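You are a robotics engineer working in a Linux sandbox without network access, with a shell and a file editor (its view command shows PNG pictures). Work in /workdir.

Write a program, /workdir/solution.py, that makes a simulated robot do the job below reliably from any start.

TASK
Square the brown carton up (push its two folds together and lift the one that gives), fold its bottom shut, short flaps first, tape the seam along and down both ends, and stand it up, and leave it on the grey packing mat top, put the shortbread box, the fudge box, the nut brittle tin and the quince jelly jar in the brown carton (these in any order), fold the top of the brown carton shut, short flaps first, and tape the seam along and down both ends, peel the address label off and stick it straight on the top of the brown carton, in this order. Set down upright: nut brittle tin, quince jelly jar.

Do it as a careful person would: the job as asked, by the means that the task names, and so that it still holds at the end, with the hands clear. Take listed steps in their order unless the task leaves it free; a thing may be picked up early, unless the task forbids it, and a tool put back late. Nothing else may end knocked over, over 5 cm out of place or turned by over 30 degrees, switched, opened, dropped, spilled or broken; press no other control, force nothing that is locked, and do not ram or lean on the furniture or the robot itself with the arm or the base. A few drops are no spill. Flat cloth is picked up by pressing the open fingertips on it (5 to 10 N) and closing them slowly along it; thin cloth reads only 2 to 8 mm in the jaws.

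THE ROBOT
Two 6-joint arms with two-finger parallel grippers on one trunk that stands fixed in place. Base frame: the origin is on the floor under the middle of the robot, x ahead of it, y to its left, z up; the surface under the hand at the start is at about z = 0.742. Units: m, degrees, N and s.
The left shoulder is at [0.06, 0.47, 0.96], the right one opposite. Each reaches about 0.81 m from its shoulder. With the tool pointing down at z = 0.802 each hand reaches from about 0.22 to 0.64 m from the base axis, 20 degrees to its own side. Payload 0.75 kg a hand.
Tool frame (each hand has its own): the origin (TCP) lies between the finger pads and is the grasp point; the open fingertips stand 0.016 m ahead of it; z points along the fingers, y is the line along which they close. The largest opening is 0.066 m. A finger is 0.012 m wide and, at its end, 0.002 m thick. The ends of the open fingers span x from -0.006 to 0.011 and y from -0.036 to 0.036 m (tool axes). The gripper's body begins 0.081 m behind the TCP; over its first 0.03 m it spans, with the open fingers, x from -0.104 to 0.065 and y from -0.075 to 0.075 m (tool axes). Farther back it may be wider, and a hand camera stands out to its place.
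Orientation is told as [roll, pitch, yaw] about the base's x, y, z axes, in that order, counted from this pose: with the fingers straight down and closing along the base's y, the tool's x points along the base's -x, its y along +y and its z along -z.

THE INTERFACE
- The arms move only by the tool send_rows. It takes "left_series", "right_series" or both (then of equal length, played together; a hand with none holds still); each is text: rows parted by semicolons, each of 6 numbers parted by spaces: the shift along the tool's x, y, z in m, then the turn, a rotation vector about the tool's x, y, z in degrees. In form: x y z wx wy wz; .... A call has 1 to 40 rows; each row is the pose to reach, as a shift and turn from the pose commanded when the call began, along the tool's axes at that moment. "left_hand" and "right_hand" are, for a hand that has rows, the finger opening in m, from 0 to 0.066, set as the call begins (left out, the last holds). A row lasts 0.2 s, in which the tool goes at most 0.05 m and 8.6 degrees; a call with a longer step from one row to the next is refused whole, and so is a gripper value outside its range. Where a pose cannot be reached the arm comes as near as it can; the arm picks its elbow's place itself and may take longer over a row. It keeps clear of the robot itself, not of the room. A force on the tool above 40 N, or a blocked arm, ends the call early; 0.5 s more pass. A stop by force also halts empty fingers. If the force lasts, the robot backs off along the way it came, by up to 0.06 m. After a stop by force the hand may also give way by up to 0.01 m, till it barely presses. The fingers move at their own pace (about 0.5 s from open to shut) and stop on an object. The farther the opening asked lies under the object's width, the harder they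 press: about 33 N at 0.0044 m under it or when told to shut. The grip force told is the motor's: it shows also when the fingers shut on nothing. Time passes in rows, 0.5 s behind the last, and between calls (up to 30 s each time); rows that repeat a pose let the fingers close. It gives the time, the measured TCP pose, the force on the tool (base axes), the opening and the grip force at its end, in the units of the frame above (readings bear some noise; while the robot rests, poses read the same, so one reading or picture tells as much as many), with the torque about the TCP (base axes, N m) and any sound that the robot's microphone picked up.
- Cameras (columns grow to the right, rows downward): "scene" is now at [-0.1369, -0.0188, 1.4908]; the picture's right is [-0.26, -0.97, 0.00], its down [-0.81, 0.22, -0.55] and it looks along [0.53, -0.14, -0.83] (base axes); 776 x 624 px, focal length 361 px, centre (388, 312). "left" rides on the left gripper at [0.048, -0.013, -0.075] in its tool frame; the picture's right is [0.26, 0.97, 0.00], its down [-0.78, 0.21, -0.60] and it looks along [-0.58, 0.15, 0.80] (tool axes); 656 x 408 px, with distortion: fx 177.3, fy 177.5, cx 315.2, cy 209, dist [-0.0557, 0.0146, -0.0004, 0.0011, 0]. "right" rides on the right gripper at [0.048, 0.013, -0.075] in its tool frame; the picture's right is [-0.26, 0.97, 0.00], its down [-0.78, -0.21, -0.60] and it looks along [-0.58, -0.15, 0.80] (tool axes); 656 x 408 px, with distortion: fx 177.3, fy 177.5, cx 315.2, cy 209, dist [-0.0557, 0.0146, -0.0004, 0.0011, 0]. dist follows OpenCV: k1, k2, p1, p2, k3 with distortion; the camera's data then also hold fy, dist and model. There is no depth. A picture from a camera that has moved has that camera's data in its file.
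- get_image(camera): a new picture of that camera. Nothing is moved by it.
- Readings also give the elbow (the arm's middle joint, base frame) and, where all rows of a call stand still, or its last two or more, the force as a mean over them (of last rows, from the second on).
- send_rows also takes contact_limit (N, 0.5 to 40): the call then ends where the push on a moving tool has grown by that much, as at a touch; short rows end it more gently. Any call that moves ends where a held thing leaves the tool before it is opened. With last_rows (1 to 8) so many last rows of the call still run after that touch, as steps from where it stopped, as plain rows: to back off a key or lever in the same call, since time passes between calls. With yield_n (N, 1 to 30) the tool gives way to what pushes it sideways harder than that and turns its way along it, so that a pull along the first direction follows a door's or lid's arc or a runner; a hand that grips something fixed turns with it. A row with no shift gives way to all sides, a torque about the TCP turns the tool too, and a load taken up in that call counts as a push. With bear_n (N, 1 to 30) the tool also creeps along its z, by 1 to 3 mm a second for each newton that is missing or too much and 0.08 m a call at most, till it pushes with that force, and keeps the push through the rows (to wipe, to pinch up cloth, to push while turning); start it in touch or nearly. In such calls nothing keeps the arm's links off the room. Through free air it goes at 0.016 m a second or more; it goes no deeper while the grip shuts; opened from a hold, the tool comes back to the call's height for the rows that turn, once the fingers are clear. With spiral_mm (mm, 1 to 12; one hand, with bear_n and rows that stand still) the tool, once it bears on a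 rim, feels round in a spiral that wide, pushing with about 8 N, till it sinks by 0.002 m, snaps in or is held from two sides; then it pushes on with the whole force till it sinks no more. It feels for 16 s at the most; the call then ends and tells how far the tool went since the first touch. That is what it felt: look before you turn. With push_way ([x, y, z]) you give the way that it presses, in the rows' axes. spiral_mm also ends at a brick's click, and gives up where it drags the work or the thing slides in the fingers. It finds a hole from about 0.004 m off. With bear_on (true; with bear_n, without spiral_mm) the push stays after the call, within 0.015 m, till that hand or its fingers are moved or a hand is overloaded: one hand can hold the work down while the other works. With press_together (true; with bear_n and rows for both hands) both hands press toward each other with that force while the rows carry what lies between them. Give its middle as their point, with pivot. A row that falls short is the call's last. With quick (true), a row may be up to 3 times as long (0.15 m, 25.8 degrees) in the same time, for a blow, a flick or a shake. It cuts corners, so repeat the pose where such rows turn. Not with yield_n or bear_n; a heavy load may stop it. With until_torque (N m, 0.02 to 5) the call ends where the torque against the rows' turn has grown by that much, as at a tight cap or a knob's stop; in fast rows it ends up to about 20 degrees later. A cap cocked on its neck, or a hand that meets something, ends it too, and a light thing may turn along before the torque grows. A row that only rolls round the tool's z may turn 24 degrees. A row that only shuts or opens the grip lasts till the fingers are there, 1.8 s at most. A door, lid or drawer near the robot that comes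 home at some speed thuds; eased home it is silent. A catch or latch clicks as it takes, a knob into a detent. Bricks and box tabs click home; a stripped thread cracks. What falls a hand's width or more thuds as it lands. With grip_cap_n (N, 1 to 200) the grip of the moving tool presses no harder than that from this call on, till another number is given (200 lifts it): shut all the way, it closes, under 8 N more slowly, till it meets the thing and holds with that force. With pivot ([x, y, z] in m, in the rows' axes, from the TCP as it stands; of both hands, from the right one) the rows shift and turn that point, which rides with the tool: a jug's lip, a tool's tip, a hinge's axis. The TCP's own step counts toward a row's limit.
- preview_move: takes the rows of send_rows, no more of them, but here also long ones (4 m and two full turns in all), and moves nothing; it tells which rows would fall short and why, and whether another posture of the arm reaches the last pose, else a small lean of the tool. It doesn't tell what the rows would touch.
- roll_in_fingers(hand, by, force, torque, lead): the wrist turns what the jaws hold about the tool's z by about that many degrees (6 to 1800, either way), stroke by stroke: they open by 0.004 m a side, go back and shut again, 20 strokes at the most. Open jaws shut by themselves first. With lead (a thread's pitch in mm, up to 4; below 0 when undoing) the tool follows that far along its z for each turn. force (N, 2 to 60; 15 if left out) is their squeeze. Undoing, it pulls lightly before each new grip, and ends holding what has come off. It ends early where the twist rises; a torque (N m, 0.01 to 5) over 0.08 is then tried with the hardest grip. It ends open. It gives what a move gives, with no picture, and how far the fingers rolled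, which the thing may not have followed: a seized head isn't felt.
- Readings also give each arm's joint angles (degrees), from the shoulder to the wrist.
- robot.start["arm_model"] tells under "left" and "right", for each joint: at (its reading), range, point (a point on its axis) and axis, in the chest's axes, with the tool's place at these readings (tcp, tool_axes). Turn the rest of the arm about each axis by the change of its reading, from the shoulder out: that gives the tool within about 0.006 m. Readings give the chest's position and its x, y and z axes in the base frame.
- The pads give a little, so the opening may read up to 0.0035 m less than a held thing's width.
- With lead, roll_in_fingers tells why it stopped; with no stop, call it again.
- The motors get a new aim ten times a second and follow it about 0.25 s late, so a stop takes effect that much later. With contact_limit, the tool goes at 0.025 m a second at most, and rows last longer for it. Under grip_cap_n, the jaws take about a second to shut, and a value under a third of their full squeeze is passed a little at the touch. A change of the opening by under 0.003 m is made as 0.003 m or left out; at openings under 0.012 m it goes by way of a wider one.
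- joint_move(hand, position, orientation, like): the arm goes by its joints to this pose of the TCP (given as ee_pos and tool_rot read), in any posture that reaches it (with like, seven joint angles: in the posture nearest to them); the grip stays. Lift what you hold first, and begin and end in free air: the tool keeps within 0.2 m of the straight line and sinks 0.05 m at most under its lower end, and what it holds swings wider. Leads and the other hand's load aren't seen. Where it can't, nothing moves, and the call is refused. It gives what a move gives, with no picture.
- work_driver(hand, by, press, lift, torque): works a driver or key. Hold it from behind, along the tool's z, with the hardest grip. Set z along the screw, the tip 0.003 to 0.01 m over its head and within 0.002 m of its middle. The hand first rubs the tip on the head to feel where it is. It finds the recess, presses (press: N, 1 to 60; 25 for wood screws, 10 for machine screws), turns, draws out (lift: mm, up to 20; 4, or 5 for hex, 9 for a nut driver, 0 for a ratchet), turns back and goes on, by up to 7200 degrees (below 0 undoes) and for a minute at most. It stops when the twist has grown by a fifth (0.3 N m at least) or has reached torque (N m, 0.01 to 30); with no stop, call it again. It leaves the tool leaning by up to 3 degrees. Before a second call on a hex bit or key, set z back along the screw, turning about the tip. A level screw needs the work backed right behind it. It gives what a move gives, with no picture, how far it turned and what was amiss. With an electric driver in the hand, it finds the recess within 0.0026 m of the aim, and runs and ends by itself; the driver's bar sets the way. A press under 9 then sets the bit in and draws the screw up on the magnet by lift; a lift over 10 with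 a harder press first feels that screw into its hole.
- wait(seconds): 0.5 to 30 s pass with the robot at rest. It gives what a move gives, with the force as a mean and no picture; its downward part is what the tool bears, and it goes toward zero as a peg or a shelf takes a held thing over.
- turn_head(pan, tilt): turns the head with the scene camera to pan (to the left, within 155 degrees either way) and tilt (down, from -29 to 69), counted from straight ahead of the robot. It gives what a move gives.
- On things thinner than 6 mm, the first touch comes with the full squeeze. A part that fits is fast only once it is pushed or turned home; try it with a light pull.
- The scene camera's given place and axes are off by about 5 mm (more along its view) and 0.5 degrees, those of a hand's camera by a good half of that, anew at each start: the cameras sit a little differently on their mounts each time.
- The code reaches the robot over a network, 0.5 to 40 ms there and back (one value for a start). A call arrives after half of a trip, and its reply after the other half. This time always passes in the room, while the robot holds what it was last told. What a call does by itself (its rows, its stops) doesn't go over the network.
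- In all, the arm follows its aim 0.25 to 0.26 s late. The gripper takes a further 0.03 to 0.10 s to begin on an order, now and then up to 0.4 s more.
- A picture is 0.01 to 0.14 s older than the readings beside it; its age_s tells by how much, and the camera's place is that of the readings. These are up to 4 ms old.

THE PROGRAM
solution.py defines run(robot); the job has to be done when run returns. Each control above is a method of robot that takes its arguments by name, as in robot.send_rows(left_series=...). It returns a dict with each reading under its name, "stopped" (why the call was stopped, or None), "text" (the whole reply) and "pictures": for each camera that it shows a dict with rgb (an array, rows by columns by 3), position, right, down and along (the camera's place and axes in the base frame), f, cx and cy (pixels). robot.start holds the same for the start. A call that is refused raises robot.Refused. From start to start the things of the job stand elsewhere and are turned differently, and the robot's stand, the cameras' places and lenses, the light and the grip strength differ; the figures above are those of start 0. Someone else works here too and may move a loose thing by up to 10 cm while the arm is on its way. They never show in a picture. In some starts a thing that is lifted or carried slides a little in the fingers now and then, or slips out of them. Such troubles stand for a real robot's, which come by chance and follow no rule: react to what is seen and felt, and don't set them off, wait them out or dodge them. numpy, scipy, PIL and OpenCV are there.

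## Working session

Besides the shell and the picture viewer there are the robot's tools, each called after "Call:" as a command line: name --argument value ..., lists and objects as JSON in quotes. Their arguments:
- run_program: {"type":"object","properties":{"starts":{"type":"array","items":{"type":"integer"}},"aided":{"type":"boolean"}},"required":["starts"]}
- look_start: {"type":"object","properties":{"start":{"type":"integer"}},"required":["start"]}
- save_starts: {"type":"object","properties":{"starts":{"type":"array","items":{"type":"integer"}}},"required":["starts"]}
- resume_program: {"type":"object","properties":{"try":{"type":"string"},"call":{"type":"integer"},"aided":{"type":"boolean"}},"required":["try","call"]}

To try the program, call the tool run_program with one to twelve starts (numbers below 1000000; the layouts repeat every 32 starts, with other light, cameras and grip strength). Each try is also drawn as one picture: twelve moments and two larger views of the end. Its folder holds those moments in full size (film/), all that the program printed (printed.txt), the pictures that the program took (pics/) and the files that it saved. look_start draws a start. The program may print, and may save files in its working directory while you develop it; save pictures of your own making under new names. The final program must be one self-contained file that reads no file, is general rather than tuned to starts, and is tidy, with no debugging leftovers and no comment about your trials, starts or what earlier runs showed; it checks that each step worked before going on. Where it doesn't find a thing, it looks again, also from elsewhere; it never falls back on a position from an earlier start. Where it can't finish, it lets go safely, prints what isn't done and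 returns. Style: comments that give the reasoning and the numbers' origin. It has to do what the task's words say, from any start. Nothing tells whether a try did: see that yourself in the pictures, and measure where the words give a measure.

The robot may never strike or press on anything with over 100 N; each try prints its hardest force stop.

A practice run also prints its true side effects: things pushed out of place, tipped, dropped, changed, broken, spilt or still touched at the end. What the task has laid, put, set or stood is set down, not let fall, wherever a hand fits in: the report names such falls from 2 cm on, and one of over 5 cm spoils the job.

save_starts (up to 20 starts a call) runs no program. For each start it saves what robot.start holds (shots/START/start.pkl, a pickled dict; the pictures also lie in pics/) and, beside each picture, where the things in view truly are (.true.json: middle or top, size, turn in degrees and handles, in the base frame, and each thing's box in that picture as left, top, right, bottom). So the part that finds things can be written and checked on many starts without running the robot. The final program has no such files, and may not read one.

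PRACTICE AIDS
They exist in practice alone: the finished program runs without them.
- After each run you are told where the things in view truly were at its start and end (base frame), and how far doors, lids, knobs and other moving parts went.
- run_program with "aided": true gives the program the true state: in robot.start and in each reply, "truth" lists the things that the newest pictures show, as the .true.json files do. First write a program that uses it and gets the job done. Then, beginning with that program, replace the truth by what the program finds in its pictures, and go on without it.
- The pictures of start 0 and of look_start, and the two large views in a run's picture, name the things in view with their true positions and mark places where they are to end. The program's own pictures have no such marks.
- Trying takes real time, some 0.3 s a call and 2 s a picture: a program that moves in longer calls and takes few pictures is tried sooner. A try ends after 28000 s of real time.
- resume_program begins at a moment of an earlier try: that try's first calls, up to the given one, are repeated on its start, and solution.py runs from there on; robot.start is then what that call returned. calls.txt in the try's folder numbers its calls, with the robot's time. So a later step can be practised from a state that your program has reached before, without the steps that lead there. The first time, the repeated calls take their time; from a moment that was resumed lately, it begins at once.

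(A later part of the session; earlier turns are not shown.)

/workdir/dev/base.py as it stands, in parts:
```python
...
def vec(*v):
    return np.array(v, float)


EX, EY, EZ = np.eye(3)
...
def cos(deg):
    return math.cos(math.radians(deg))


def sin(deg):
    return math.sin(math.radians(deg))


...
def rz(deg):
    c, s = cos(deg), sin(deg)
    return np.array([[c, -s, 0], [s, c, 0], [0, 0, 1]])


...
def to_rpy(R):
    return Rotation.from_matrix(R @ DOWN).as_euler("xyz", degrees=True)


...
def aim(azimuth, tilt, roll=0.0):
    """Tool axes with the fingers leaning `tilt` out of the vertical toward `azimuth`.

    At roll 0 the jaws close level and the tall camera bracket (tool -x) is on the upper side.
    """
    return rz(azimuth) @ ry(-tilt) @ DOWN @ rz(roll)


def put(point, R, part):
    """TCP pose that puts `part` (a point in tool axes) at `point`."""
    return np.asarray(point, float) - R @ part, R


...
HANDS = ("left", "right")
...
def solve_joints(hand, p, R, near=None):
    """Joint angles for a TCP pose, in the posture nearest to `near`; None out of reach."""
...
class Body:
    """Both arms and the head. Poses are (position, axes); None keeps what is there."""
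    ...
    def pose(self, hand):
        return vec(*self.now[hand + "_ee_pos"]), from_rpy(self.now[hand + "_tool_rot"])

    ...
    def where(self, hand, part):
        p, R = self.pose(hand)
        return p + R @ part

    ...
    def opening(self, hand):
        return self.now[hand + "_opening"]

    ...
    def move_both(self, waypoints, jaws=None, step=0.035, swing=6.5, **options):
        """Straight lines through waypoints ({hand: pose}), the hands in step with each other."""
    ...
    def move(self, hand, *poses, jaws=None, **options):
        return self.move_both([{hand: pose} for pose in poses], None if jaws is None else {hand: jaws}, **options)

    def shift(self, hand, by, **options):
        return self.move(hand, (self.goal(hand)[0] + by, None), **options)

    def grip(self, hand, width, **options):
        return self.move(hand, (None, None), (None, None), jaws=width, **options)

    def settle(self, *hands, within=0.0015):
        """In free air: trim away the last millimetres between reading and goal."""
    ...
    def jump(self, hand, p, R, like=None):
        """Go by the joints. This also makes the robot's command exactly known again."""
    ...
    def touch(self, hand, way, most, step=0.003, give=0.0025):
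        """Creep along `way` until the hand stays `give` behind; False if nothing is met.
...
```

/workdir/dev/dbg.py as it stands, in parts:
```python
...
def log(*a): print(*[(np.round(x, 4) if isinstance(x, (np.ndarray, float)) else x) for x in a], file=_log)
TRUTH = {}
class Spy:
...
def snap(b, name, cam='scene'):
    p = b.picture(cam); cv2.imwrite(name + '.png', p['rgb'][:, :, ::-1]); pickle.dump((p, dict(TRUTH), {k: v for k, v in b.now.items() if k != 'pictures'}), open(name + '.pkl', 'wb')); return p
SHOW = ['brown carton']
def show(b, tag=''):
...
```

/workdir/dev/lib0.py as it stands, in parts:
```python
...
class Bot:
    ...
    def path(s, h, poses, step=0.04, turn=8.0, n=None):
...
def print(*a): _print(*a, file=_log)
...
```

```bash
cd /workdir && ls dev tmp runs && cat dev/base.py
```

```text
dev:
base.py
dbg.py
e1.py
e2.py
e3.py
e4.py
e5.py
kin.py
lib0.py

runs:
003_start1
004_start1
005_start14
006_start14
007_start14
008_start14
009_start3
010_start14
010_start26
010_start3
011_start3
012_start3

tmp:
L.py
an1.py
an2.py
an3.py
an4.py
log.txt
m.png
mont.py
tile.py
import math

import cv2
import numpy as np
from scipy.ndimage import map_coordinates
from scipy.optimize import least_squares
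from scipy.spatial.transform import Rotation


# ---------------------------------------------------------------- geometry

def vec(*v):
    return np.array(v, float)


EX, EY, EZ = np.eye(3)
DOWN = np.diag([-1.0, 1.0, -1.0])  # the tool's axes at roll = pitch = yaw = 0


def unit(v):
    return np.asarray(v, float) / np.linalg.norm(v)


def cos(deg):
    return math.cos(math.radians(deg))


def sin(deg):
    return math.sin(math.radians(deg))


def wrap(deg, period=360.0):
    return (deg + period / 2) % period - period / 2


def rx(deg):
    c, s = cos(deg), sin(deg)
    return np.array([[1, 0, 0], [0, c, -s], [0, s, c]])


def ry(deg):
    c, s = cos(deg), sin(deg)
    return np.array([[c, 0, s], [0, 1, 0], [-s, 0, c]])


def rz(deg):
    c, s = cos(deg), sin(deg)
    return np.array([[c, -s, 0], [s, c, 0], [0, 0, 1]])


def turn(rotvec):
    return Rotation.from_rotvec(rotvec, degrees=True).as_matrix()


def turn_between(Ra, Rb):
    """Rotation vector (degrees, in Ra's axes) that takes Ra to Rb."""
    return Rotation.from_matrix(Ra.T @ Rb).as_rotvec(degrees=True)


def from_rpy(rpy):
    return rz(rpy[2]) @ ry(rpy[1]) @ rx(rpy[0]) @ DOWN


def to_rpy(R):
    return Rotation.from_matrix(R @ DOWN).as_euler("xyz", degrees=True)


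def heading(v):
    return math.degrees(math.atan2(v[1], v[0]))


def aim(azimuth, tilt, roll=0.0):
    """Tool axes with the fingers leaning `tilt` out of the vertical toward `azimuth`.

    At roll 0 the jaws close level and the tall camera bracket (tool -x) is on the upper side.
    """
    return rz(azimuth) @ ry(-tilt) @ DOWN @ rz(roll)


def put(point, R, part):
    """TCP pose that puts `part` (a point in tool axes) at `point`."""
    return np.asarray(point, float) - R @ part, R


# ---------------------------------------------------------------- arm model
# Link lengths and joint ranges are those of robot.start["arm_model"].

HANDS = ("left", "right")
SHOULDER = {"left": vec(0.06, 0.47, 0.96), "right": vec(0.06, -0.47, 0.96)}
SENSE = {"left": vec(-1, 1, 1, -1, 1, -1), "right": np.ones(6)}
UPPER_ARM, FOREARM, WRIST_TO_TCP = math.hypot(0.3, 0.06), 0.3, 0.2
ELBOW_KINK = math.degrees(math.atan2(0.06, 0.3))
JOINT_LOW, JOINT_HIGH = vec(-175, -104, 2, -175, -105, -175), vec(175, 70, 178, 175, 126, 175)


def links(hand, q):
    """Elbow, wrist and TCP positions and the tool's axes at the joint angles q."""
    q = q * SENSE[hand]
    elbow = SHOULDER[hand] + (rz(q[0]) @ ry(q[1] + ELBOW_KINK))[:, 2] * UPPER_ARM
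    R = rz(q[0]) @ ry(q[1] + q[2])
    wrist = elbow + R[:, 2] * FOREARM
    R = R @ rz(q[3]) @ ry(q[4]) @ rz(q[5])
    return elbow, wrist, wrist + R[:, 2] * WRIST_TO_TCP, R


def solve_joints(hand, p, R, near=None):
    """Joint angles for a TCP pose, in the posture nearest to `near`; None out of reach."""
    d = p - R[:, 2] * WRIST_TO_TCP - SHOULDER[hand]
    c = (d @ d - UPPER_ARM ** 2 - FOREARM ** 2) / (2 * UPPER_ARM * FOREARM)
    if abs(c) > 1:
        return None
    bend = math.acos(c)
    lean = math.atan2(math.hypot(d[0], d[1]), d[2])
    lean -= math.atan2(FOREARM * math.sin(bend), UPPER_ARM + FOREARM * c)
    arm = [heading(d), math.degrees(lean) - ELBOW_KINK, math.degrees(bend) + ELBOW_KINK]
    W = (rz(arm[0]) @ ry(arm[1] + arm[2])).T @ R
    pitch = math.degrees(math.acos(min(1.0, max(-1.0, W[2, 2]))))
    both = [vec(*arm, heading(s * W[:, 2]), s * pitch, heading([-s * W[2, 0], s * W[2, 1]])) * SENSE[hand]
            for s in (1, -1)]
    if near is None:
        return both[0]
    return min((near + wrap(q - near) for q in both), key=lambda q: np.abs(q - near).sum())


def joint_margin(q):
    return -1.0 if q is None else min((q - JOINT_LOW).min(), (JOINT_HIGH - q).min())


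def joint_lag(hand, q, way):
    """How far (degrees) each joint rests from its command after it has moved `way` (-1 to 1).

    A soft joint sags with the weight that it bears and trails by its friction, which grows
    with that weight too. The factors are a least-squares fit to free moves of these arms.
    """
    elbow, wrist, _, R = links(hand, q)
    a = q * SENSE[hand]
    lift_axis = rz(a[0])[:, 1]
    pitch_axis = (rz(a[0]) @ ry(a[1] + a[2]) @ rz(a[3]))[:, 1]
    gripper = wrist + R[:, 2] * 0.1
    shoulder = np.cross(EZ, gripper + 0.6 * wrist + 1.2 * elbow - 2.8 * SHOULDER[hand]) @ lift_axis
    moment = np.cross(EZ, gripper - wrist)
    roll, pitch = moment @ unit(wrist - elbow) * SENSE[hand][3], moment @ pitch_axis
    sag = vec(0, 0.16 + 0.9 * shoulder, 0.53, 5.5 * roll, 2.9 * pitch - 0.07, 0.05)
    friction = vec(0.1, 0.22 + 0.62 * abs(shoulder), 0.5, 0.12 + 2.2 * abs(roll), 0.24, 0.16)
    return sag - friction * way


# ---------------------------------------------------------------- moving

class Stuck(Exception):
    """A step that did not work and cannot be tried again."""


class Arm:
    """What is wanted of one arm (goal) and what the robot was last told (command)."""

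    def __init__(self, hand):
        self.hand = hand
        self.goal = self.command = self.q = None
        self.way = np.zeros(6)   # the way in which each joint last moved
        self.trim = np.zeros(3)  # what the lag model misses at this place

    def row(self, p, R):
        """Take the next goal; return the command that brings the soft arm there."""
        q = solve_joints(self.hand, p + self.trim, R, self.q)
        self.goal = (p, R)
        if q is None or joint_margin(q) < 0:
            return p + self.trim, R
        self.way = np.clip(self.way + (q - self.q) / 0.15, -1, 1)
        self.q = q
        return links(self.hand, q - joint_lag(self.hand, q, self.way))[2:]


class Body:
    """Both arms and the head. Poses are (position, axes); None keeps what is there."""

    def __init__(self, robot):
        self.robot = robot
        self.now = robot.start
        self.arm = {hand: Arm(hand) for hand in HANDS}
        self.take_over()

    def take_over(self):
        """After a stop the robot commands the measured pose: go on from there."""
        for hand, arm in self.arm.items():
            arm.goal = arm.command = self.pose(hand)
            arm.q, arm.way, arm.trim = self.joints(hand), np.zeros(6), np.zeros(3)

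    def pose(self, hand):
        return vec(*self.now[hand + "_ee_pos"]), from_rpy(self.now[hand + "_tool_rot"])

    def goal(self, hand):
        return self.arm[hand].goal

    def joints(self, hand):
        return np.delete(self.now[hand + "_joint angles"], 2)

    def where(self, hand, part):
        p, R = self.pose(hand)
        return p + R @ part

    def lag(self, hand):
        """Measured minus wanted position: what the hand touches pushes it this way."""
        return self.pose(hand)[0] - self.goal(hand)[0]

    def opening(self, hand):
        return self.now[hand + "_opening"]

    def send(self, goals, jaws, options):
        """Play equally long lists of goals; False if the robot stopped on the way."""
        rows = {hand: [] for hand in goals}
        last = {hand: self.arm[hand].command for hand in goals}
        for poses in zip(*goals.values()):
            new = {hand: self.arm[hand].row(*pose) for hand, pose in zip(goals, poses)}
            parts = max(steps_between(last[hand], new[hand], 0.048, 8.3) for hand in goals)
            for hand in goals:
                rows[hand] += between(last[hand], new[hand], parts)
            last = new
        for first in range(0, len(next(iter(rows.values()))), 40):
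            call = {hand + "_hand": float(width) for hand, width in jaws.items()}
            for hand in goals:
                p0, R0 = self.arm[hand].command
                chunk = rows[hand][first:first + 40]
                call[hand + "_series"] = ";".join(
                    " ".join("%.6f" % v for v in (*(R0.T @ (p - p0)), *turn_between(R0, R))) for p, R in chunk)
                self.arm[hand].command = chunk[-1]
            self.now = self.robot.send_rows(**call, **options)
            if self.now["stopped"]:
                self.take_over()
                return False
        return True

    def move_both(self, waypoints, jaws=None, step=0.035, swing=6.5, **options):
        """Straight lines through waypoints ({hand: pose}), the hands in step with each other."""
        jaws = jaws or {}
        at = {hand: self.goal(hand) for hand in HANDS if hand in jaws or any(hand in w for w in waypoints)}
        goals = {hand: [] for hand in at}
        for waypoint in waypoints:
            to = {}
            for hand, (p0, R0) in at.items():
                p, R = waypoint.get(hand, (None, None))
                to[hand] = (p0 if p is None else np.asarray(p, float), R0 if R is None else R)
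            parts = max(steps_between(at[hand], to[hand], step, swing) for hand in at)
            for hand in at:
                goals[hand] += between(at[hand], to[hand], parts)
            at = to
        return self.send(goals, jaws, options)

    def move(self, hand, *poses, jaws=None, **options):
        return self.move_both([{hand: pose} for pose in poses], None if jaws is None else {hand: jaws}, **options)

    def shift(self, hand, by, **options):
        return self.move(hand, (self.goal(hand)[0] + by, None), **options)

    def grip(self, hand, width, **options):
        return self.move(hand, (None, None), (None, None), jaws=width, **options)

    def settle(self, *hands, within=0.0015):
        """In free air: trim away the last millimetres between reading and goal."""
        for _ in range(3):
            off = [hand for hand in hands if np.linalg.norm(self.lag(hand)) > within]
            if not off:
                return
            for hand in off:
                self.arm[hand].trim = np.clip(self.arm[hand].trim - 0.8 * self.lag(hand), -0.015, 0.015)
            self.move_both([{hand: (None, None) for hand in off}])

    def jump(self, hand, p, R, like=None):
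        """Go by the joints. This also makes the robot's command exactly known again."""
        arm = self.arm[hand]
        q = solve_joints(hand, p, R, arm.q if like is None else like)
        self.now = self.robot.joint_move(hand=hand, position=[float(v) for v in p],
                                         orientation=[float(v) for v in to_rpy(R)],
                                         like=[float(v) for v in np.insert(q, 2, 0.0)])
        arm.goal = arm.command = (np.asarray(p, float), R)
        arm.q, arm.way, arm.trim = q, np.zeros(6), np.zeros(3)
        if self.now["stopped"]:
            self.take_over()

    def touch(self, hand, way, most, step=0.003, give=0.0025):
        """Creep along `way` until the hand stays `give` behind; False if nothing is met.

        The lag shows a touch of 2 to 5 N, which the friction in the force reading would hide.
        """
        before = self.lag(hand) @ way
        for _ in range(math.ceil(most / step)):
            if not self.shift(hand, way * step) or before - self.lag(hand) @ way > give:
                return True
        return False

    def wait(self, seconds):
        self.now = self.robot.wait(seconds=seconds)

    def picture(self, camera):
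        return self.robot.get_image(camera=camera)["pictures"][camera]


def steps_between(a, b, step, swing):
    return max(1, math.ceil(max(np.linalg.norm(b[0] - a[0]) / step,
                                np.linalg.norm(turn_between(a[1], b[1])) / swing)))


def between(a, b, parts):
    w = turn_between(a[1], b[1])
    return [(a[0] + (b[0] - a[0]) * t, a[1] @ turn(w * t)) for t in np.arange(1, parts + 1) / parts]
```

```bash
cd /workdir && cat dev/dbg.py dev/e4.py && cat shots/3/pics/000_scene.true.json | head -150
```

```text
import time, pickle
np.set_printoptions(precision=4, suppress=True, linewidth=200)
_log = open('log.txt', 'w', buffering=1)
def log(*a): print(*[(np.round(x, 4) if isinstance(x, (np.ndarray, float)) else x) for x in a], file=_log)
TRUTH = {}
class Spy:
    def __init__(s, r): s.r = r; s.start = r.start; s.Refused = r.Refused; s.n = 0; s.note(r.start)
    def note(s, rep):
        t = rep.get('truth') or []
        if isinstance(t, dict): t = t['things']
        for x in t: TRUTH[x['name']] = dict(x, n=s.n)
        TRUTH['n'] = s.n
    def __getattr__(s, name):
        def f(**k):
            rep = getattr(s.r, name)(**k); s.n += 1; s.note(rep)
            if rep.get('stopped'): log('STOP', s.n, rep['stopped'][:110])
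            for l in rep['text'].split('\n'):
                if 'sound' in l or 'heard' in l or 'micro' in l: log('SOUND', s.n, l)
            return rep
        return f
def snap(b, name, cam='scene'):
    p = b.picture(cam); cv2.imwrite(name + '.png', p['rgb'][:, :, ::-1]); pickle.dump((p, dict(TRUTH), {k: v for k, v in b.now.items() if k != 'pictures'}), open(name + '.pkl', 'wb')); return p
SHOW = ['brown carton']
def show(b, tag=''):
    o = []; n = TRUTH['n']
    for k, x in TRUTH.items():
        if k != 'n' and 'now' in x and 'carton' in k and x['n'] == n and abs(x['now']) > 0.6 and 'back wall' not in k: o.append(k.split()[3][0] + k.split()[2][0].upper() + '%.0f' % x['now'])
    o.sort()
    for k in SHOW:
        x = TRUTH.get(k)
        if x and x['n'] == n: o.append('%s%s y%.0f t%s' % (k[-3:], x.get('centre', x.get('top')), x['yaw'], x.get('tilt')))
    L = b.now
    log('#%d' % n, tag, ' '.join(o), '| ' + ' '.join('%s e%s F%s' % (h[0], np.round(b.lag(h) * 1000).astype(int), np.round(L[h + '_wrist_force']).astype(int)) for h in HANDS))
def run(robot):
    robot = Spy(robot); b = Body(robot)
    robot.turn_head(pan=-5, tilt=50)
    X, yL = 0.46, 0.075; Y = yL - 0.26; hx = X - 0.051; hz = 0.752
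    RL = aim(-90, 0, 0); TIP = vec(0.002, 0, 0.016)
    RR = aim(0, 35, 90); RR = RR if RR[1, 0] < 0 else aim(0, 35, -90)
    w = 0.05; O = vec(0.002, w / 2 + 0.001, 0.016)
    for h in HANDS: b.jump(h, *b.pose(h)); show(b, 'sync')
    b.move_both([{'right': ([0.36, Y, 0.95], RR), 'left': ([0.42, 0.1, 0.95], RL)}, {'right': put([hx - 0.092, Y, 0.76], RR, O), 'left': put([X, yL - 0.022, 0.78], RL, TIP)}], {'left': 0.06, 'right': w})
    show(b, 'pre'); b.settle('left', 'right'); show(b, 'set')
    b.shift('left', -0.02 * EZ); b.touch('left', -EZ, 0.03); b.shift('left', -0.008 * EZ); b.touch('right', -EZ, 0.03); show(b, 'down')
    T = lambda: log('   tip', b.where('right', O))
    T(); z0 = b.where('right', O)[2]; hz = z0 + 0.011
    b.move('right', put([hx - 0.092, Y, z0 + 0.004], RR, O), step=0.005); b.settle('right'); show(b, 'hover'); T()
    b.move('right', put([hx - 0.064, Y, z0 + 0.004], RR, O), step=0.005); show(b, 'in'); T()
    def arc(a, r=0.058, R=RR): return put([hx - r * cos(a), Y, hz + r * sin(a)], R, O)
    for a in (5, 15, 30, 45):
        b.move('right', arc(a), step=0.005); show(b, 'a%d' % a); T()
    snap(b, 'a1')
    b.move('right', arc(30), arc(15, 0.08), arc(20, 0.1), step=0.01); show(b, 'rel')
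    b.wait(3); show(b, 'wait')
    a = -TRUTH['brown carton back bottom flap']['now']
    if a < 8: return
    b.move('right', arc(a - 12, 0.09), arc(a - 12, 0.06), arc(35, 0.05), step=0.01); show(b, 're')
    b.move('right', put([hx - 0.025 * cos(55) + 0.005, Y, hz + 0.025 * sin(55)], RR, TIP), step=0.01, jaws=0.02); show(b, 'deep')
    b.grip('right', 0.0); show(b, 'grip'); log(b.opening('right'))
    p = b.goal('right')[0].copy()
    for th in (8, 16, 30, 45):
        b.move('right', (p + vec(0, 0.15 * (1 - cos(th)), 0.15 * sin(th)), None), step=0.01); show(b, 'lift%d' % th)
        if th in (16, 45): snap(b, 'b%d' % th)
    b.grip('right', 0.04); show(b, 'open')
    b.shift('right', -0.1 * RR[:, 2]); show(b, 'away')
    b.wait(3); show(b, 'wait'); snap(b, 'c')
{"time_s": 0.0, "things": [{"name": "grey packing mat top", "top": [0.46, -0.11, 0.741], "size": [0.42, 0.3], "yaw": -90.0}, {"name": "shortbread box", "centre": [0.375, 0.25, 0.76], "size": [0.11, 0.046, 0.04], "yaw": -2.0, "tilt": 0, "foot_top_z": [0.74, 0.78], "box": [280, 362, 314, 411]}, {"name": "brown carton inside", "top": [0.415, -0.035, 0.82], "size": [0.208, 0.138], "yaw": -90.0}, {"name": "fudge box", "centre": [0.316, 0.156, 0.758], "size": [0.075, 0.05, 0.036], "yaw": 25.0, "tilt": 0, "foot_top_z": [0.74, 0.776], "box": [317, 389, 349, 432]}, {"name": "nut brittle tin", "centre": [0.424, 0.127, 0.771], "size": [0.051, 0.051, 0.062], "yaw": -161.0, "tilt": 0, "foot_top_z": [0.74, 0.802], "box": [340, 352, 363, 384]}, {"name": "quince jelly jar", "centre": [0.48, 0.274, 0.769], "size": [0.048, 0.048, 0.058], "yaw": -54.0, "tilt": 0, "foot_top_z": [0.74, 0.798], "box": [286, 335, 308, 362]}, {"name": "address label", "centre": [0.58, 0.2, 0.815], "size": [0.076, 0.114, 0.0], "yaw": -90.0, "tilt": 0,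 "foot_top_z": [0.814, 0.816], "box": [312, 295, 347, 326]}, {"name": "brown carton front bottom flap", "centre": [0.371, -0.035, 0.743], "handles": [[0.341, 0.001, 0.743]], "moves": "turns", "axis": [0.0, 1.0, 0.0], "pivot": [0.409, -0.035, 0.743], "now": 0.0, "shut_open": [90.0, 0.0], "box": [371, 383, 465, 413]}, {"name": "brown carton left bottom flap", "centre": [0.375, 0.0, 0.75], "handles": [[0.345, -0.024, 0.751]], "moves": "turns", "axis": [0.0, -1.0, 0.03], "pivot": [0.413, 0.0, 0.75], "now": 0.0, "shut_open": [90.0, 0.0], "box": [371, 379, 434, 408]}, {"name": "brown carton back bottom flap", "centre": [0.371, -0.185, 0.752], "handles": [[0.341, -0.22, 0.752]], "moves": "turns", "axis": [0.0, -1.0, 0.0], "pivot": [0.409, -0.185, 0.752], "now": 0.0, "shut_open": [90.0, 0.0], "box": [436, 381, 533, 414]}, {"name": "brown carton left wall", "centre": [0.46, 0.0, 0.75], "moves": "turns", "axis": [-1.0, 0.0, 0.0], "pivot": [0.46, -0.075, 0.751], "now": 2.0, "shut_open": [90.0, 0.0], "box": [372, 349, 434, 381]}, {"name": "brown carton back wall", "centre": [0.46, -0.185, 0.752], "moves": "turns", "axis": [-1.0, 0.0, 0.0], "pivot": [0.46, -0.295, 0.75], "now": 178.0, "shut_open": [90.0, 0.0], "box": [433, 349, 528, 386]}, {"name": "label feeder", "centre": [0.606, 0.2, 0.777], "size": [0.12, 0.118, 0.075], "yaw": -90.0, "tilt": 0, "foot_top_z": [0.74, 0.815], "box": [307, 289, 358, 336]}, {"name": "brown carton left top flap", "centre": [0.545, 0.0, 0.75], "handles": [[0.575, 0.0, 0.75]], "moves": "turns", "axis": [0.0, 1.0, -0.03], "pivot": [0.507, 0.0, 0.75], "now": 0.0, "shut_open": [90.0, 0.0], "box": [377, 328, 432, 350]}, {"name": "brown carton front top flap", "centre": [0.549, -0.035, 0.743], "handles": [[0.579, -0.035, 0.743]], "moves": "turns", "axis": [0.0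, -1.0, 0.0], "pivot": [0.511, -0.035, 0.743], "now": 0.0, "shut_open": [90.0, 0.0], "box": [432, 330, 434, 350]}, {"name": "brown carton back top flap", "centre": [0.549, -0.185, 0.752], "handles": [[0.579, -0.185, 0.752]], "moves": "turns", "axis": [0.0, 1.0, 0.0], "pivot": [0.511, -0.185, 0.752], "now": 0.0, "shut_open": [90.0, 0.0], "box": [434, 327, 518, 352]}]}
```

View /workdir/start0/pics/000_scene.png

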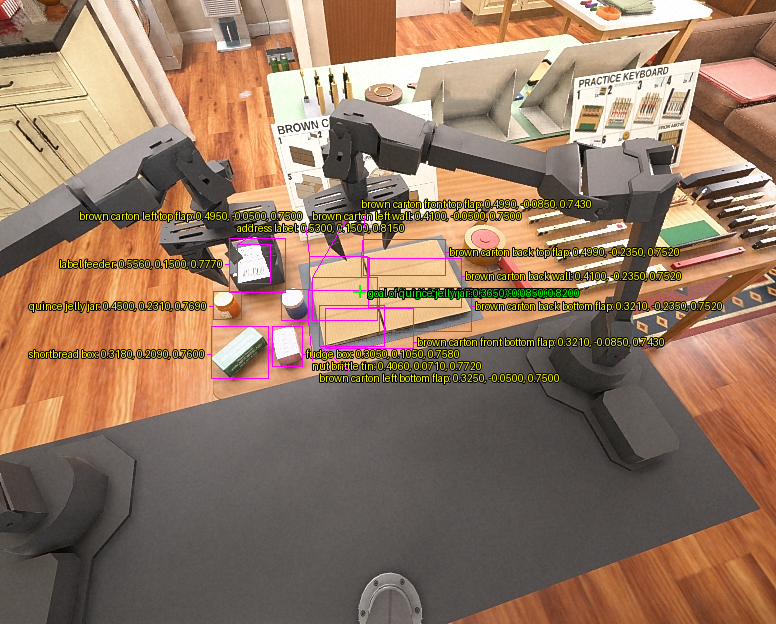

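```bash
cd /workdir && cat dev/e5.py; ls runs/012_start3 runs/012_start3/film; cat runs/012_start3/log.txt; cat shots/3/pics/000_scene.true.json | python3 -c "
import json,sys
d=json.load(sys.stdin)
for t in d['things']: print(t['name'])
"; python3 -c "import mujoco" 
```

```text
import pickle
def run(robot):
    b = Bot(robot); rng = np.random.default_rng(int(abs(robot.start['left_ee_pos'][0]) * 1e4)); D = []; t0 = time.time()
    robot.turn_head(pan=-5, tilt=50)
    H = {'left': A(0.36, 0.25, 1.0), 'right': A(0.36, -0.25, 1.0)}
    for h in H:
        b.last = robot.joint_move(hand=h, position=list(H[h]), orientation=[0, 0, 0]); b.cmd[h] = (H[h], DOWN)
    D.append((dict(b.cmd), {k: v for k, v in b.last.items() if k != 'pictures'}, None))
    for i in range(40):
        g = {}
        for h in H:
            while True:
                if i % 4 == 0:
                    p = A(rng.uniform(0.3, 0.52), SIDE[h] * rng.uniform(0.13, 0.35), rng.uniform(0.93, 1.03)); R = from_rpy([rng.uniform(-35, 35), rng.uniform(-35, 10), rng.uniform(-50, 50)])
                else:
                    sc = (0.03, 0.01, 0.004)[i % 4 - 1]
                    p = b.cmd[h][0] + rng.normal(size=3) * sc * A(1, 1, 0.6); R = b.cmd[h][1]
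                q = ik(h, p, R)
                if margin(q) > 8 and q[4] > 25 and q[2] > 30 and abs(p[1]) > 0.12 and p[2] > 0.9: break
            g[h] = b.path(h, [(p, R)])
        b.send(g); pics = None
        if i % 8 == 0: pics = {h: (b.pic(h), b.truth(b.shot)) for h in H}
        D.append((dict(b.cmd), {k: v for k, v in b.last.items() if k != 'pictures'}, pics))
    pickle.dump(D, open('D.pkl', 'wb')); print(time.time() - t0, t0)
runs/012_start3:
a1.pkl
a1.png
calls.txt
film
film.png
log.txt
pics
printed.txt
solution.py

runs/012_start3/film:
00_0s.png
01_7s.png
02_7s.png
03_12s.png
04_12s.png
05_19s.png
06_19s.png
07_24s.png
08_24s.png
09_29s.png
10_29s.png
11_29s.png
#2 sync wL2 | l e[ 0  0 -2] F[0 0 2] r e[0 0 0] F[-1  0  0]
#3 sync wL2 | l e[ 0  0 -2] F[0 0 2] r e[ 0  1 -3] F[0 0 3]
#4 pre wL2 | l e[ 2 -1  1] F[-8  8  0] r e[3 2 0] F[1 1 1]
#5 set wL2 | l e[ 0 -1 -1] F[ 9 -8 -3] r e[ 0  0 -1] F[ 2  5 -4]
#16 down wL2 | l e[-1  0  9] F[-4  5 17] r e[-2 -1  1] F[-4 -7  9]
   tip [ 0.3155 -0.1862  0.7431]
#17 hover wL2 | l e[-1  0  9] F[-3  5 17] r e[0 1 1] F[ 2  2 -4]
   tip [ 0.3169 -0.1838  0.7479]
#18 in wL2 | l e[ 0 -1 10] F[-2  3 18] r e[-4  1 -1] F[-4 -4  1]
   tip [ 0.3407 -0.1843  0.7459]
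#19 a5 bB-6 wL2 | l e[ 1 -1 10] F[-3  3 18] r e[-4 -1 -3] F[-1 -1 -6]
   tip [ 0.3473 -0.1864  0.7563]
#20 a15 bB-6 wL2 | l e[ 1 -1 11] F[-2  3 17] r e[-4 -1 -3] F[-1 -1 -7]
   tip [ 0.3489 -0.1862  0.7657]
#21 a30 bB-7 wL2 | l e[ 2 -1 11] F[-2  3 17] r e[-4 -2 -3] F[-2 -1 -6]
   tip [ 0.3541 -0.1868  0.7806]
#22 a45 wL2 | l e[ 2 -1 10] F[-2  2 14] r e[-2 -1  1] F[ 0  0 -4]
   tip [ 0.3662 -0.1856  0.7961]
#24 rel wL2 | l e[ 2 -1 10] F[-2  2 14] r e[-1 -1  0] F[ 3  4 -3]
#25 wait wL2 | l e[ 2 -1 10] F[-1  3 15] r e[-2 -2  0] F[ 2  5 -4]
grey packing mat top
shortbread box
brown carton inside
fudge box
nut brittle tin
quince jelly jar
address label
brown carton front bottom flap
brown carton left bottom flap
brown carton back bottom flap
brown carton left wall
brown carton back wall
label feeder
brown carton left top flap
brown carton front top flap
brown carton back top flap
```

```bash
cd /workdir && python3 -c "import mujoco; print(mujoco.__version__)"; pip list 2>/dev/null | head -60; nproc; free -g
```

```text
3.10.0
2
               total        used        free      shared  buff/cache   available
Mem:               3           0           3           0           0           3
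Swap:              0           0           0
```

View /workdir/runs/012_start3/film.png

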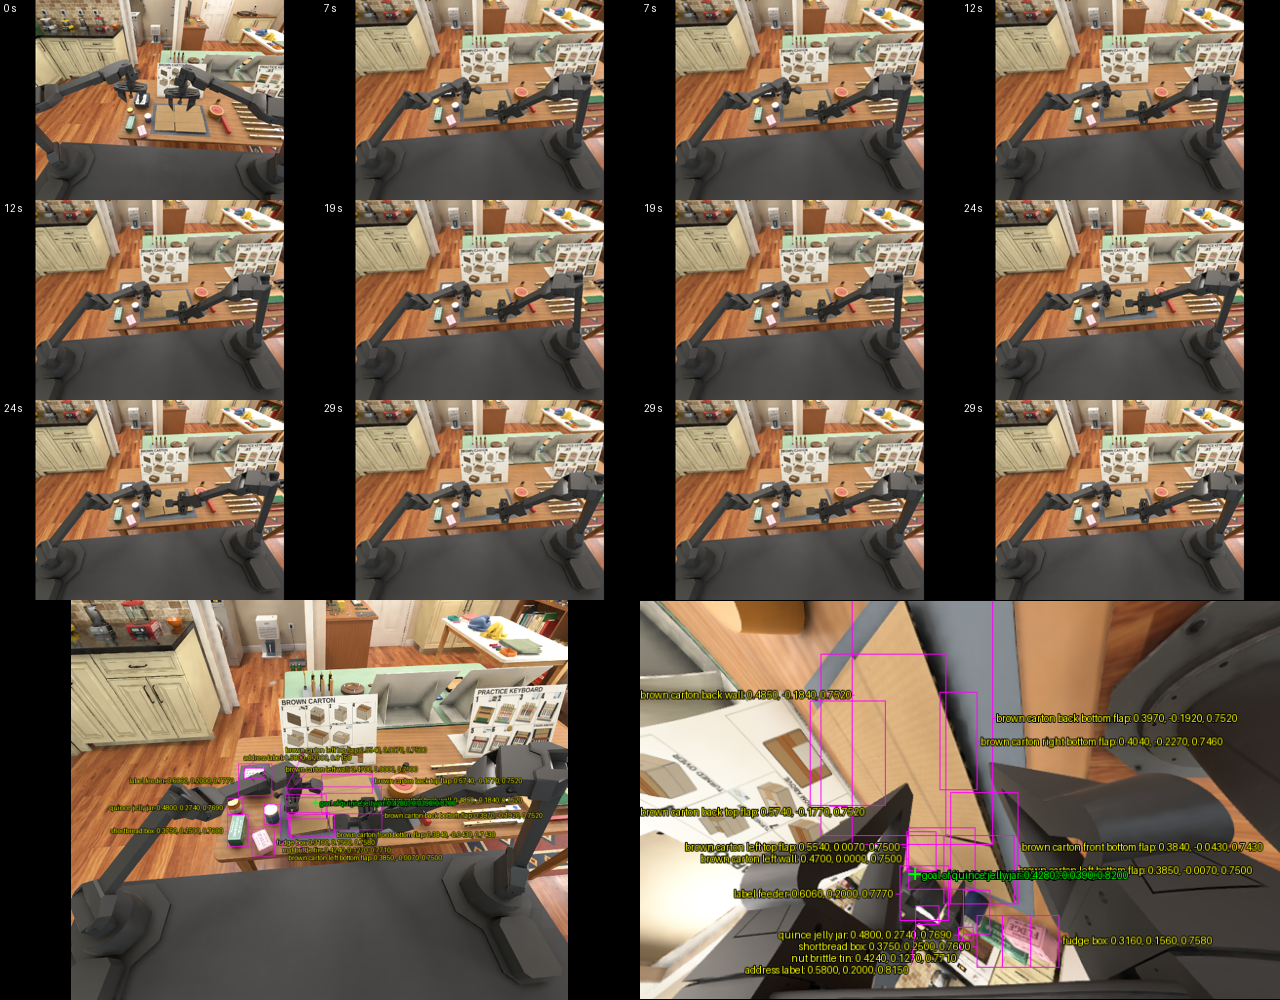

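```bash
cd /workdir && python3 - <<'E'
import json,glob
for s in (0,3,4,14,25,26):
    seen=set()
    for f in sorted(glob.glob(f'shots/{s}/pics/*.true.json')):
        for t in json.load(open(f))['things']:
            if ('gun' in t['name'] or 'tape' in t['name'] or 'label'==t['name'][-5:] or 'mat' in t['name']) and t['name'] not in seen:
                seen.add(t['name']); t.pop('box',None); print(s,t)
E
ls runs/*/ | head -120; cat tmp/tile.py
```

```text
0 {'name': 'grey packing mat top', 'top': [0.41, -0.16, 0.741], 'size': [0.42, 0.3], 'yaw': -90.0}
0 {'name': 'address label', 'centre': [0.53, 0.15, 0.815], 'size': [0.076, 0.114, 0.0], 'yaw': -90.0, 'tilt': 0, 'foot_top_z': [0.814, 0.816]}
3 {'name': 'grey packing mat top', 'top': [0.46, -0.11, 0.741], 'size': [0.42, 0.3], 'yaw': -90.0}
3 {'name': 'address label', 'centre': [0.58, 0.2, 0.815], 'size': [0.076, 0.114, 0.0], 'yaw': -90.0, 'tilt': 0, 'foot_top_z': [0.814, 0.816]}
4 {'name': 'grey packing mat top', 'top': [0.46, -0.16, 0.741], 'size': [0.42, 0.3], 'yaw': -90.0}
4 {'name': 'address label', 'centre': [0.58, 0.15, 0.815], 'size': [0.076, 0.114, 0.0], 'yaw': -90.0, 'tilt': 0, 'foot_top_z': [0.814, 0.816]}
14 {'name': 'grey packing mat top', 'top': [0.41, -0.06, 0.741], 'size': [0.42, 0.3], 'yaw': -90.0}
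14 {'name': 'address label', 'centre': [0.53, 0.25, 0.815], 'size': [0.076, 0.114, 0.0], 'yaw': -90.0, 'tilt': 0, 'foot_top_z': [0.814, 0.816]}
25 {'name': 'grey packing mat top', 'top': [0.46, -0.16, 0.741], 'size': [0.42, 0.3], 'yaw': -90.0}
25 {'name': 'address label', 'centre': [0.58, 0.15, 0.815], 'size': [0.076, 0.114, 0.0], 'yaw': -90.0, 'tilt': 0, 'foot_top_z': [0.814, 0.816]}
26 {'name': 'grey packing mat top', 'top': [0.46, -0.11, 0.741], 'size': [0.42, 0.3], 'yaw': -90.0}
26 {'name': 'address label', 'centre': [0.58, 0.2, 0.815], 'size': [0.076, 0.114, 0.0], 'yaw': -90.0, 'tilt': 0, 'foot_top_z': [0.814, 0.816]}
26 {'name': 'red tape gun', 'centre': [0.479, -0.413, 0.769], 'size': [0.307, 0.125, 0.058], 'yaw': 5.0, 'tilt': 0, 'foot_top_z': [0.74, 0.798], 'handles': [[0.387, -0.438, 0.769]]}
runs/003_start1/:
calls.txt
film
film.png
pics
printed.txt
solution.py

runs/004_start1/:
calls.txt
film
film.png
pics
printed.txt
solution.py

runs/005_start14/:
calls.txt
film
film.png
pics
printed.txt
solution.py

runs/006_start14/:
a0.png
a15.png
a55.png
a95.png
a99.png
calls.txt
film
film.png
pics
printed.txt
solution.py

runs/007_start14/:
a15.png
a95.png
a99.png
calls.txt
film
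film.png
log.txt
pics
printed.txt
solution.py

runs/008_start14/:
a1.png
a2.png
a3.png
calls.txt
film
film.png
log.txt
pics
printed.txt
solution.py

runs/009_start3/:
a1.png
b16.png
b45.png
c.png
calls.txt
film
film.png
log.txt
pics
printed.txt
solution.py

runs/010_start14/:
D.pkl
calls.txt
film
film.png
log.txt
pics
printed.txt
solution.py

runs/010_start26/:
D.pkl
calls.txt
film
film.png
log.txt
pics
printed.txt
solution.py

runs/010_start3/:
D.pkl
calls.txt
film
film.png
log.txt
pics
printed.txt
solution.py

runs/011_start3/:
a1.pkl
a1.png
b16.pkl
b16.png
b45.pkl
b45.png
c.pkl
c.png
calls.txt
film
film.png
log.txt
pics
printed.txt
solution.py
import sys,cv2,numpy as np
# usage: tile.py cols scale files...
cols=int(sys.argv[1]); sc=float(sys.argv[2]); ims=[]
for f in sys.argv[3:]:
    crop=None
    if '@' in f: f,c=f.split('@'); crop=list(map(int,c.split(',')))
    im=cv2.imread(f)
    if crop: im=im[crop[1]:crop[3],crop[0]:crop[2]]
    im=cv2.resize(im,None,fx=sc,fy=sc,interpolation=cv2.INTER_CUBIC if sc>1 else cv2.INTER_AREA)
    cv2.putText(im,f.split('/')[-1][:-4],(3,14),0,0.5,(0,255,255),1); ims.append(im)
H=max(i.shape[0] for i in ims); W=max(i.shape[1] for i in ims)
ims=[cv2.copyMakeBorder(i,0,H-i.shape[0],0,W-i.shape[1],0) for i in ims]
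while len(ims)%cols: ims.append(np.zeros_like(ims[0]))
cv2.imwrite('/workdir/tmp/m.png',np.vstack([np.hstack(ims[i:i+cols]) for i in range(0,len(ims),cols)]))
```

```bash
cd /workdir && python3 - <<'E'
s=open('dev/dbg.py').read()
s+='''
import os
def start_no():
    d = os.getcwd(); log(d, os.listdir('.'), [k for k in os.environ])
    return None
def setup(robot):
    robot = Spy(robot); b = Body(robot)
    robot.turn_head(pan=-5, tilt=50)
    for h in HANDS: b.jump(h, *b.pose(h))
    return b
def lower(w): return vec(0.002, w / 2 + 0.002, 0.016)
def edgewise(az, tilt, side):
    """jaws in the vertical plane; side=+1: bracket to the left. returns R, sign of the lower finger"""
    R = aim(az, tilt, 90)
    if (rz(-az) @ R)[1, 0] * side > 0: R = aim(az, tilt, -90)
    return R, (1 if R[2, 1] < 0 else -1)
'''
open('dev/dbg.py','w').write(s)
E
cat > dev/e6.py <<'E'
def square(b, X, yL, deep):
    w = 0.06
    RL, sL = edgewise(0, 45, 1); RR, sR = edgewise(0, 45, 1)
    OL = vec(0.002, sL * (w / 2 + 0.002), 0.016); OR = vec(0.002, sR * (w / 2 + 0.002), 0.016)
    e = X - 0.126; y1 = yL - 0.12; y2 = yL - 0.345
    b.move_both([{'left': put([e - 0.02, y1 + 0.05, 0.90], RL, OL), 'right': put([e - 0.02, y2, 0.90], RR, OR)},
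                 {'left': put([e - 0.018, y1, 0.76], RL, OL), 'right': put([e - 0.018, y2, 0.76], RR, OR)}], {'left': w, 'right': w})
    b.settle('left', 'right'); show(b, 'pre')
    b.touch('left', -EZ, 0.035); zl = b.where('left', OL)[2]; b.touch('right', -EZ, 0.035); zr = b.where('right', OR)[2]; log('z', zl, zr)
    b.move_both([{'left': put([e - 0.018, y1, zl + 0.008], RL, OL), 'right': put([e - 0.018, y2, zr + 0.006], RR, OR)}]); b.settle('left'); show(b, 'hover')
    snap(b, 'l0', 'left'); snap(b, 'r0', 'right')
    x0 = TRUTH['brown carton front bottom flap']['centre'][0]
    for i in range(14):
        b.shift('left', 0.003 * EX)
        show(b, 'fw'); log(b.where('left', OL), TRUTH['brown carton front bottom flap']['centre'])
        if TRUTH['brown carton front bottom flap']['centre'][0] > x0 + 0.0015: break
    b.touch('left', -EZ, 0.02); b.shift('left', -0.006 * EZ); show(b, 'pin'); log(b.where('left', OL))
    snap(b, 'l1', 'left')
    ex = b.where('left', OL)[0]
    b.move('right', put([e - 0.018, y2, zr + 0.0015], RR, OR)); b.settle('right', within=0.001)
    b.move('right', put([ex + 0.014, y2, zr + 0.0015], RR, OR), step=0.005); show(b, 'under'); log(b.where('right', OR))
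    snap(b, 'r1', 'right')
    def arc(th, dx=0.014): return put([ex + dx, yL - 0.22 - 0.125 * cos(th), zr + 0.125 * sin(th)], RR, OR)
    for th in (5, 10, 15, 22, 30):
        b.move('right', arc(th, 0.014 + th * 0.0003), step=0.005); show(b, 'th%d' % th)
        if th in (15, 30): snap(b, 's%d' % th)
    b.move('right', arc(15), arc(5), step=0.01); show(b, 'back')

def gun(b):
    b.move('right', ([0.36, -0.40, 0.98], aim(10, 0)), jaws=0.066); snap(b, 'g0', 'right')
    g = TRUTH['red tape gun']; log(g); H = vec(*g['handles'][0]); az = g['yaw'] + 20
    b.move('right', (H + vec(0.12, 0.03, 0.13), aim(g['yaw'] + 180 - 90, 0))); snap(b, 'g1', 'right')
    b.move('right', (H + vec(0.20, 0.03, 0.07), aim(g['yaw'] + 180 - 90, 0))); snap(b, 'g2', 'right')
    R = aim(az, 0)
    b.move('right', (H + 0.12 * EZ, R), (H + 0.05 * EZ, R)); b.settle('right'); snap(b, 'g3', 'right')
    b.move('right', (H - 0.008 * EZ, R), step=0.015); show(b, 'at')
    b.grip('right', 0.0); show(b, 'grip'); log(b.opening('right'), b.now['right_finger_force'], b.now['right_torque'])
    for z in (0.01, 0.03, 0.1, 0.2):
        b.move('right', (H + z * EZ, R), step=0.015); show(b, 'up'); log(b.now['right_torque'], b.pose('right')[0], to_rpy(b.pose('right')[1]))
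    snap(b, 'g4'); snap(b, 'g5', 'right')
    # nose down, tool level and pointing ahead
    R2 = aim(0, 90, 180)
    b.move('left', ([0.42, 0.25, 1.0], aim(-90, 60)))
    b.move('right', ([0.40, -0.30, 1.05], aim(60, 0)))
    b.move('right', ([0.42, -0.20, 1.1], aim(0, 80, -120))); show(b, 'turned'); snap(b, 'g6'); snap(b, 'g7', 'left')
    log(b.pose('right'), TRUTH['red tape gun'])

def run(robot):
    start_no()
    b = setup(robot); m = TRUTH['grey packing mat top']['top']
    if abs(TRUTH['shortbread box']['centre'][0] - 0.375) < 0.002: square(b, m[0], m[1] + 0.185, False)
    else: SHOW[:] = ['red tape gun']; gun(b)
E
cat > mk <<'E'
#!/bin/bash
cd /workdir; f=""; for x in "$@"; do f="$f dev/$x.py"; done; cat dev/base.py dev/dbg.py $f > solution.py; python3 -m py_compile solution.py
E
chmod +x mk; ./mk e6; python3 - <<'E'
import sys; sys.path.insert(0,'/workdir/dev')
from base import *
np.set_printoptions(precision=2,suppress=True)
print(aim(0,80,-120)); print(aim(0,80,120)); print(aim(60,0))
print(solve_joints('right',vec(0.42,-0.2,1.1),aim(0,80,-120)),solve_joints('right',vec(0.42,-0.2,1.1),aim(0,80,120)),solve_joints('right',vec(0.4,-0.3,1.05),aim(60,0)))
E
```

```text
[[ 0.09 -0.15  0.98]
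 [-0.87 -0.5   0.  ]
 [ 0.49 -0.85 -0.17]]
[[ 0.09  0.15  0.98]
 [ 0.87 -0.5   0.  ]
 [ 0.49  0.85 -0.17]]
[[-0.5  -0.87  0.  ]
 [-0.87  0.5   0.  ]
 [ 0.    0.   -1.  ]]
[ 58.87  -3.02 118.28 -94.08  57.69  -6.35] [  58.87   -3.02  118.28  -94.08   57.69 -126.35] [ 26.57   3.88  87.12   0.    89.   -33.43]
```

```bash
cd /workdir && sed -i 's/aim(0, 80, -120)/aim(0, 85, 135)/' dev/e6.py && ./mk e6
```

```text
(no output)
```

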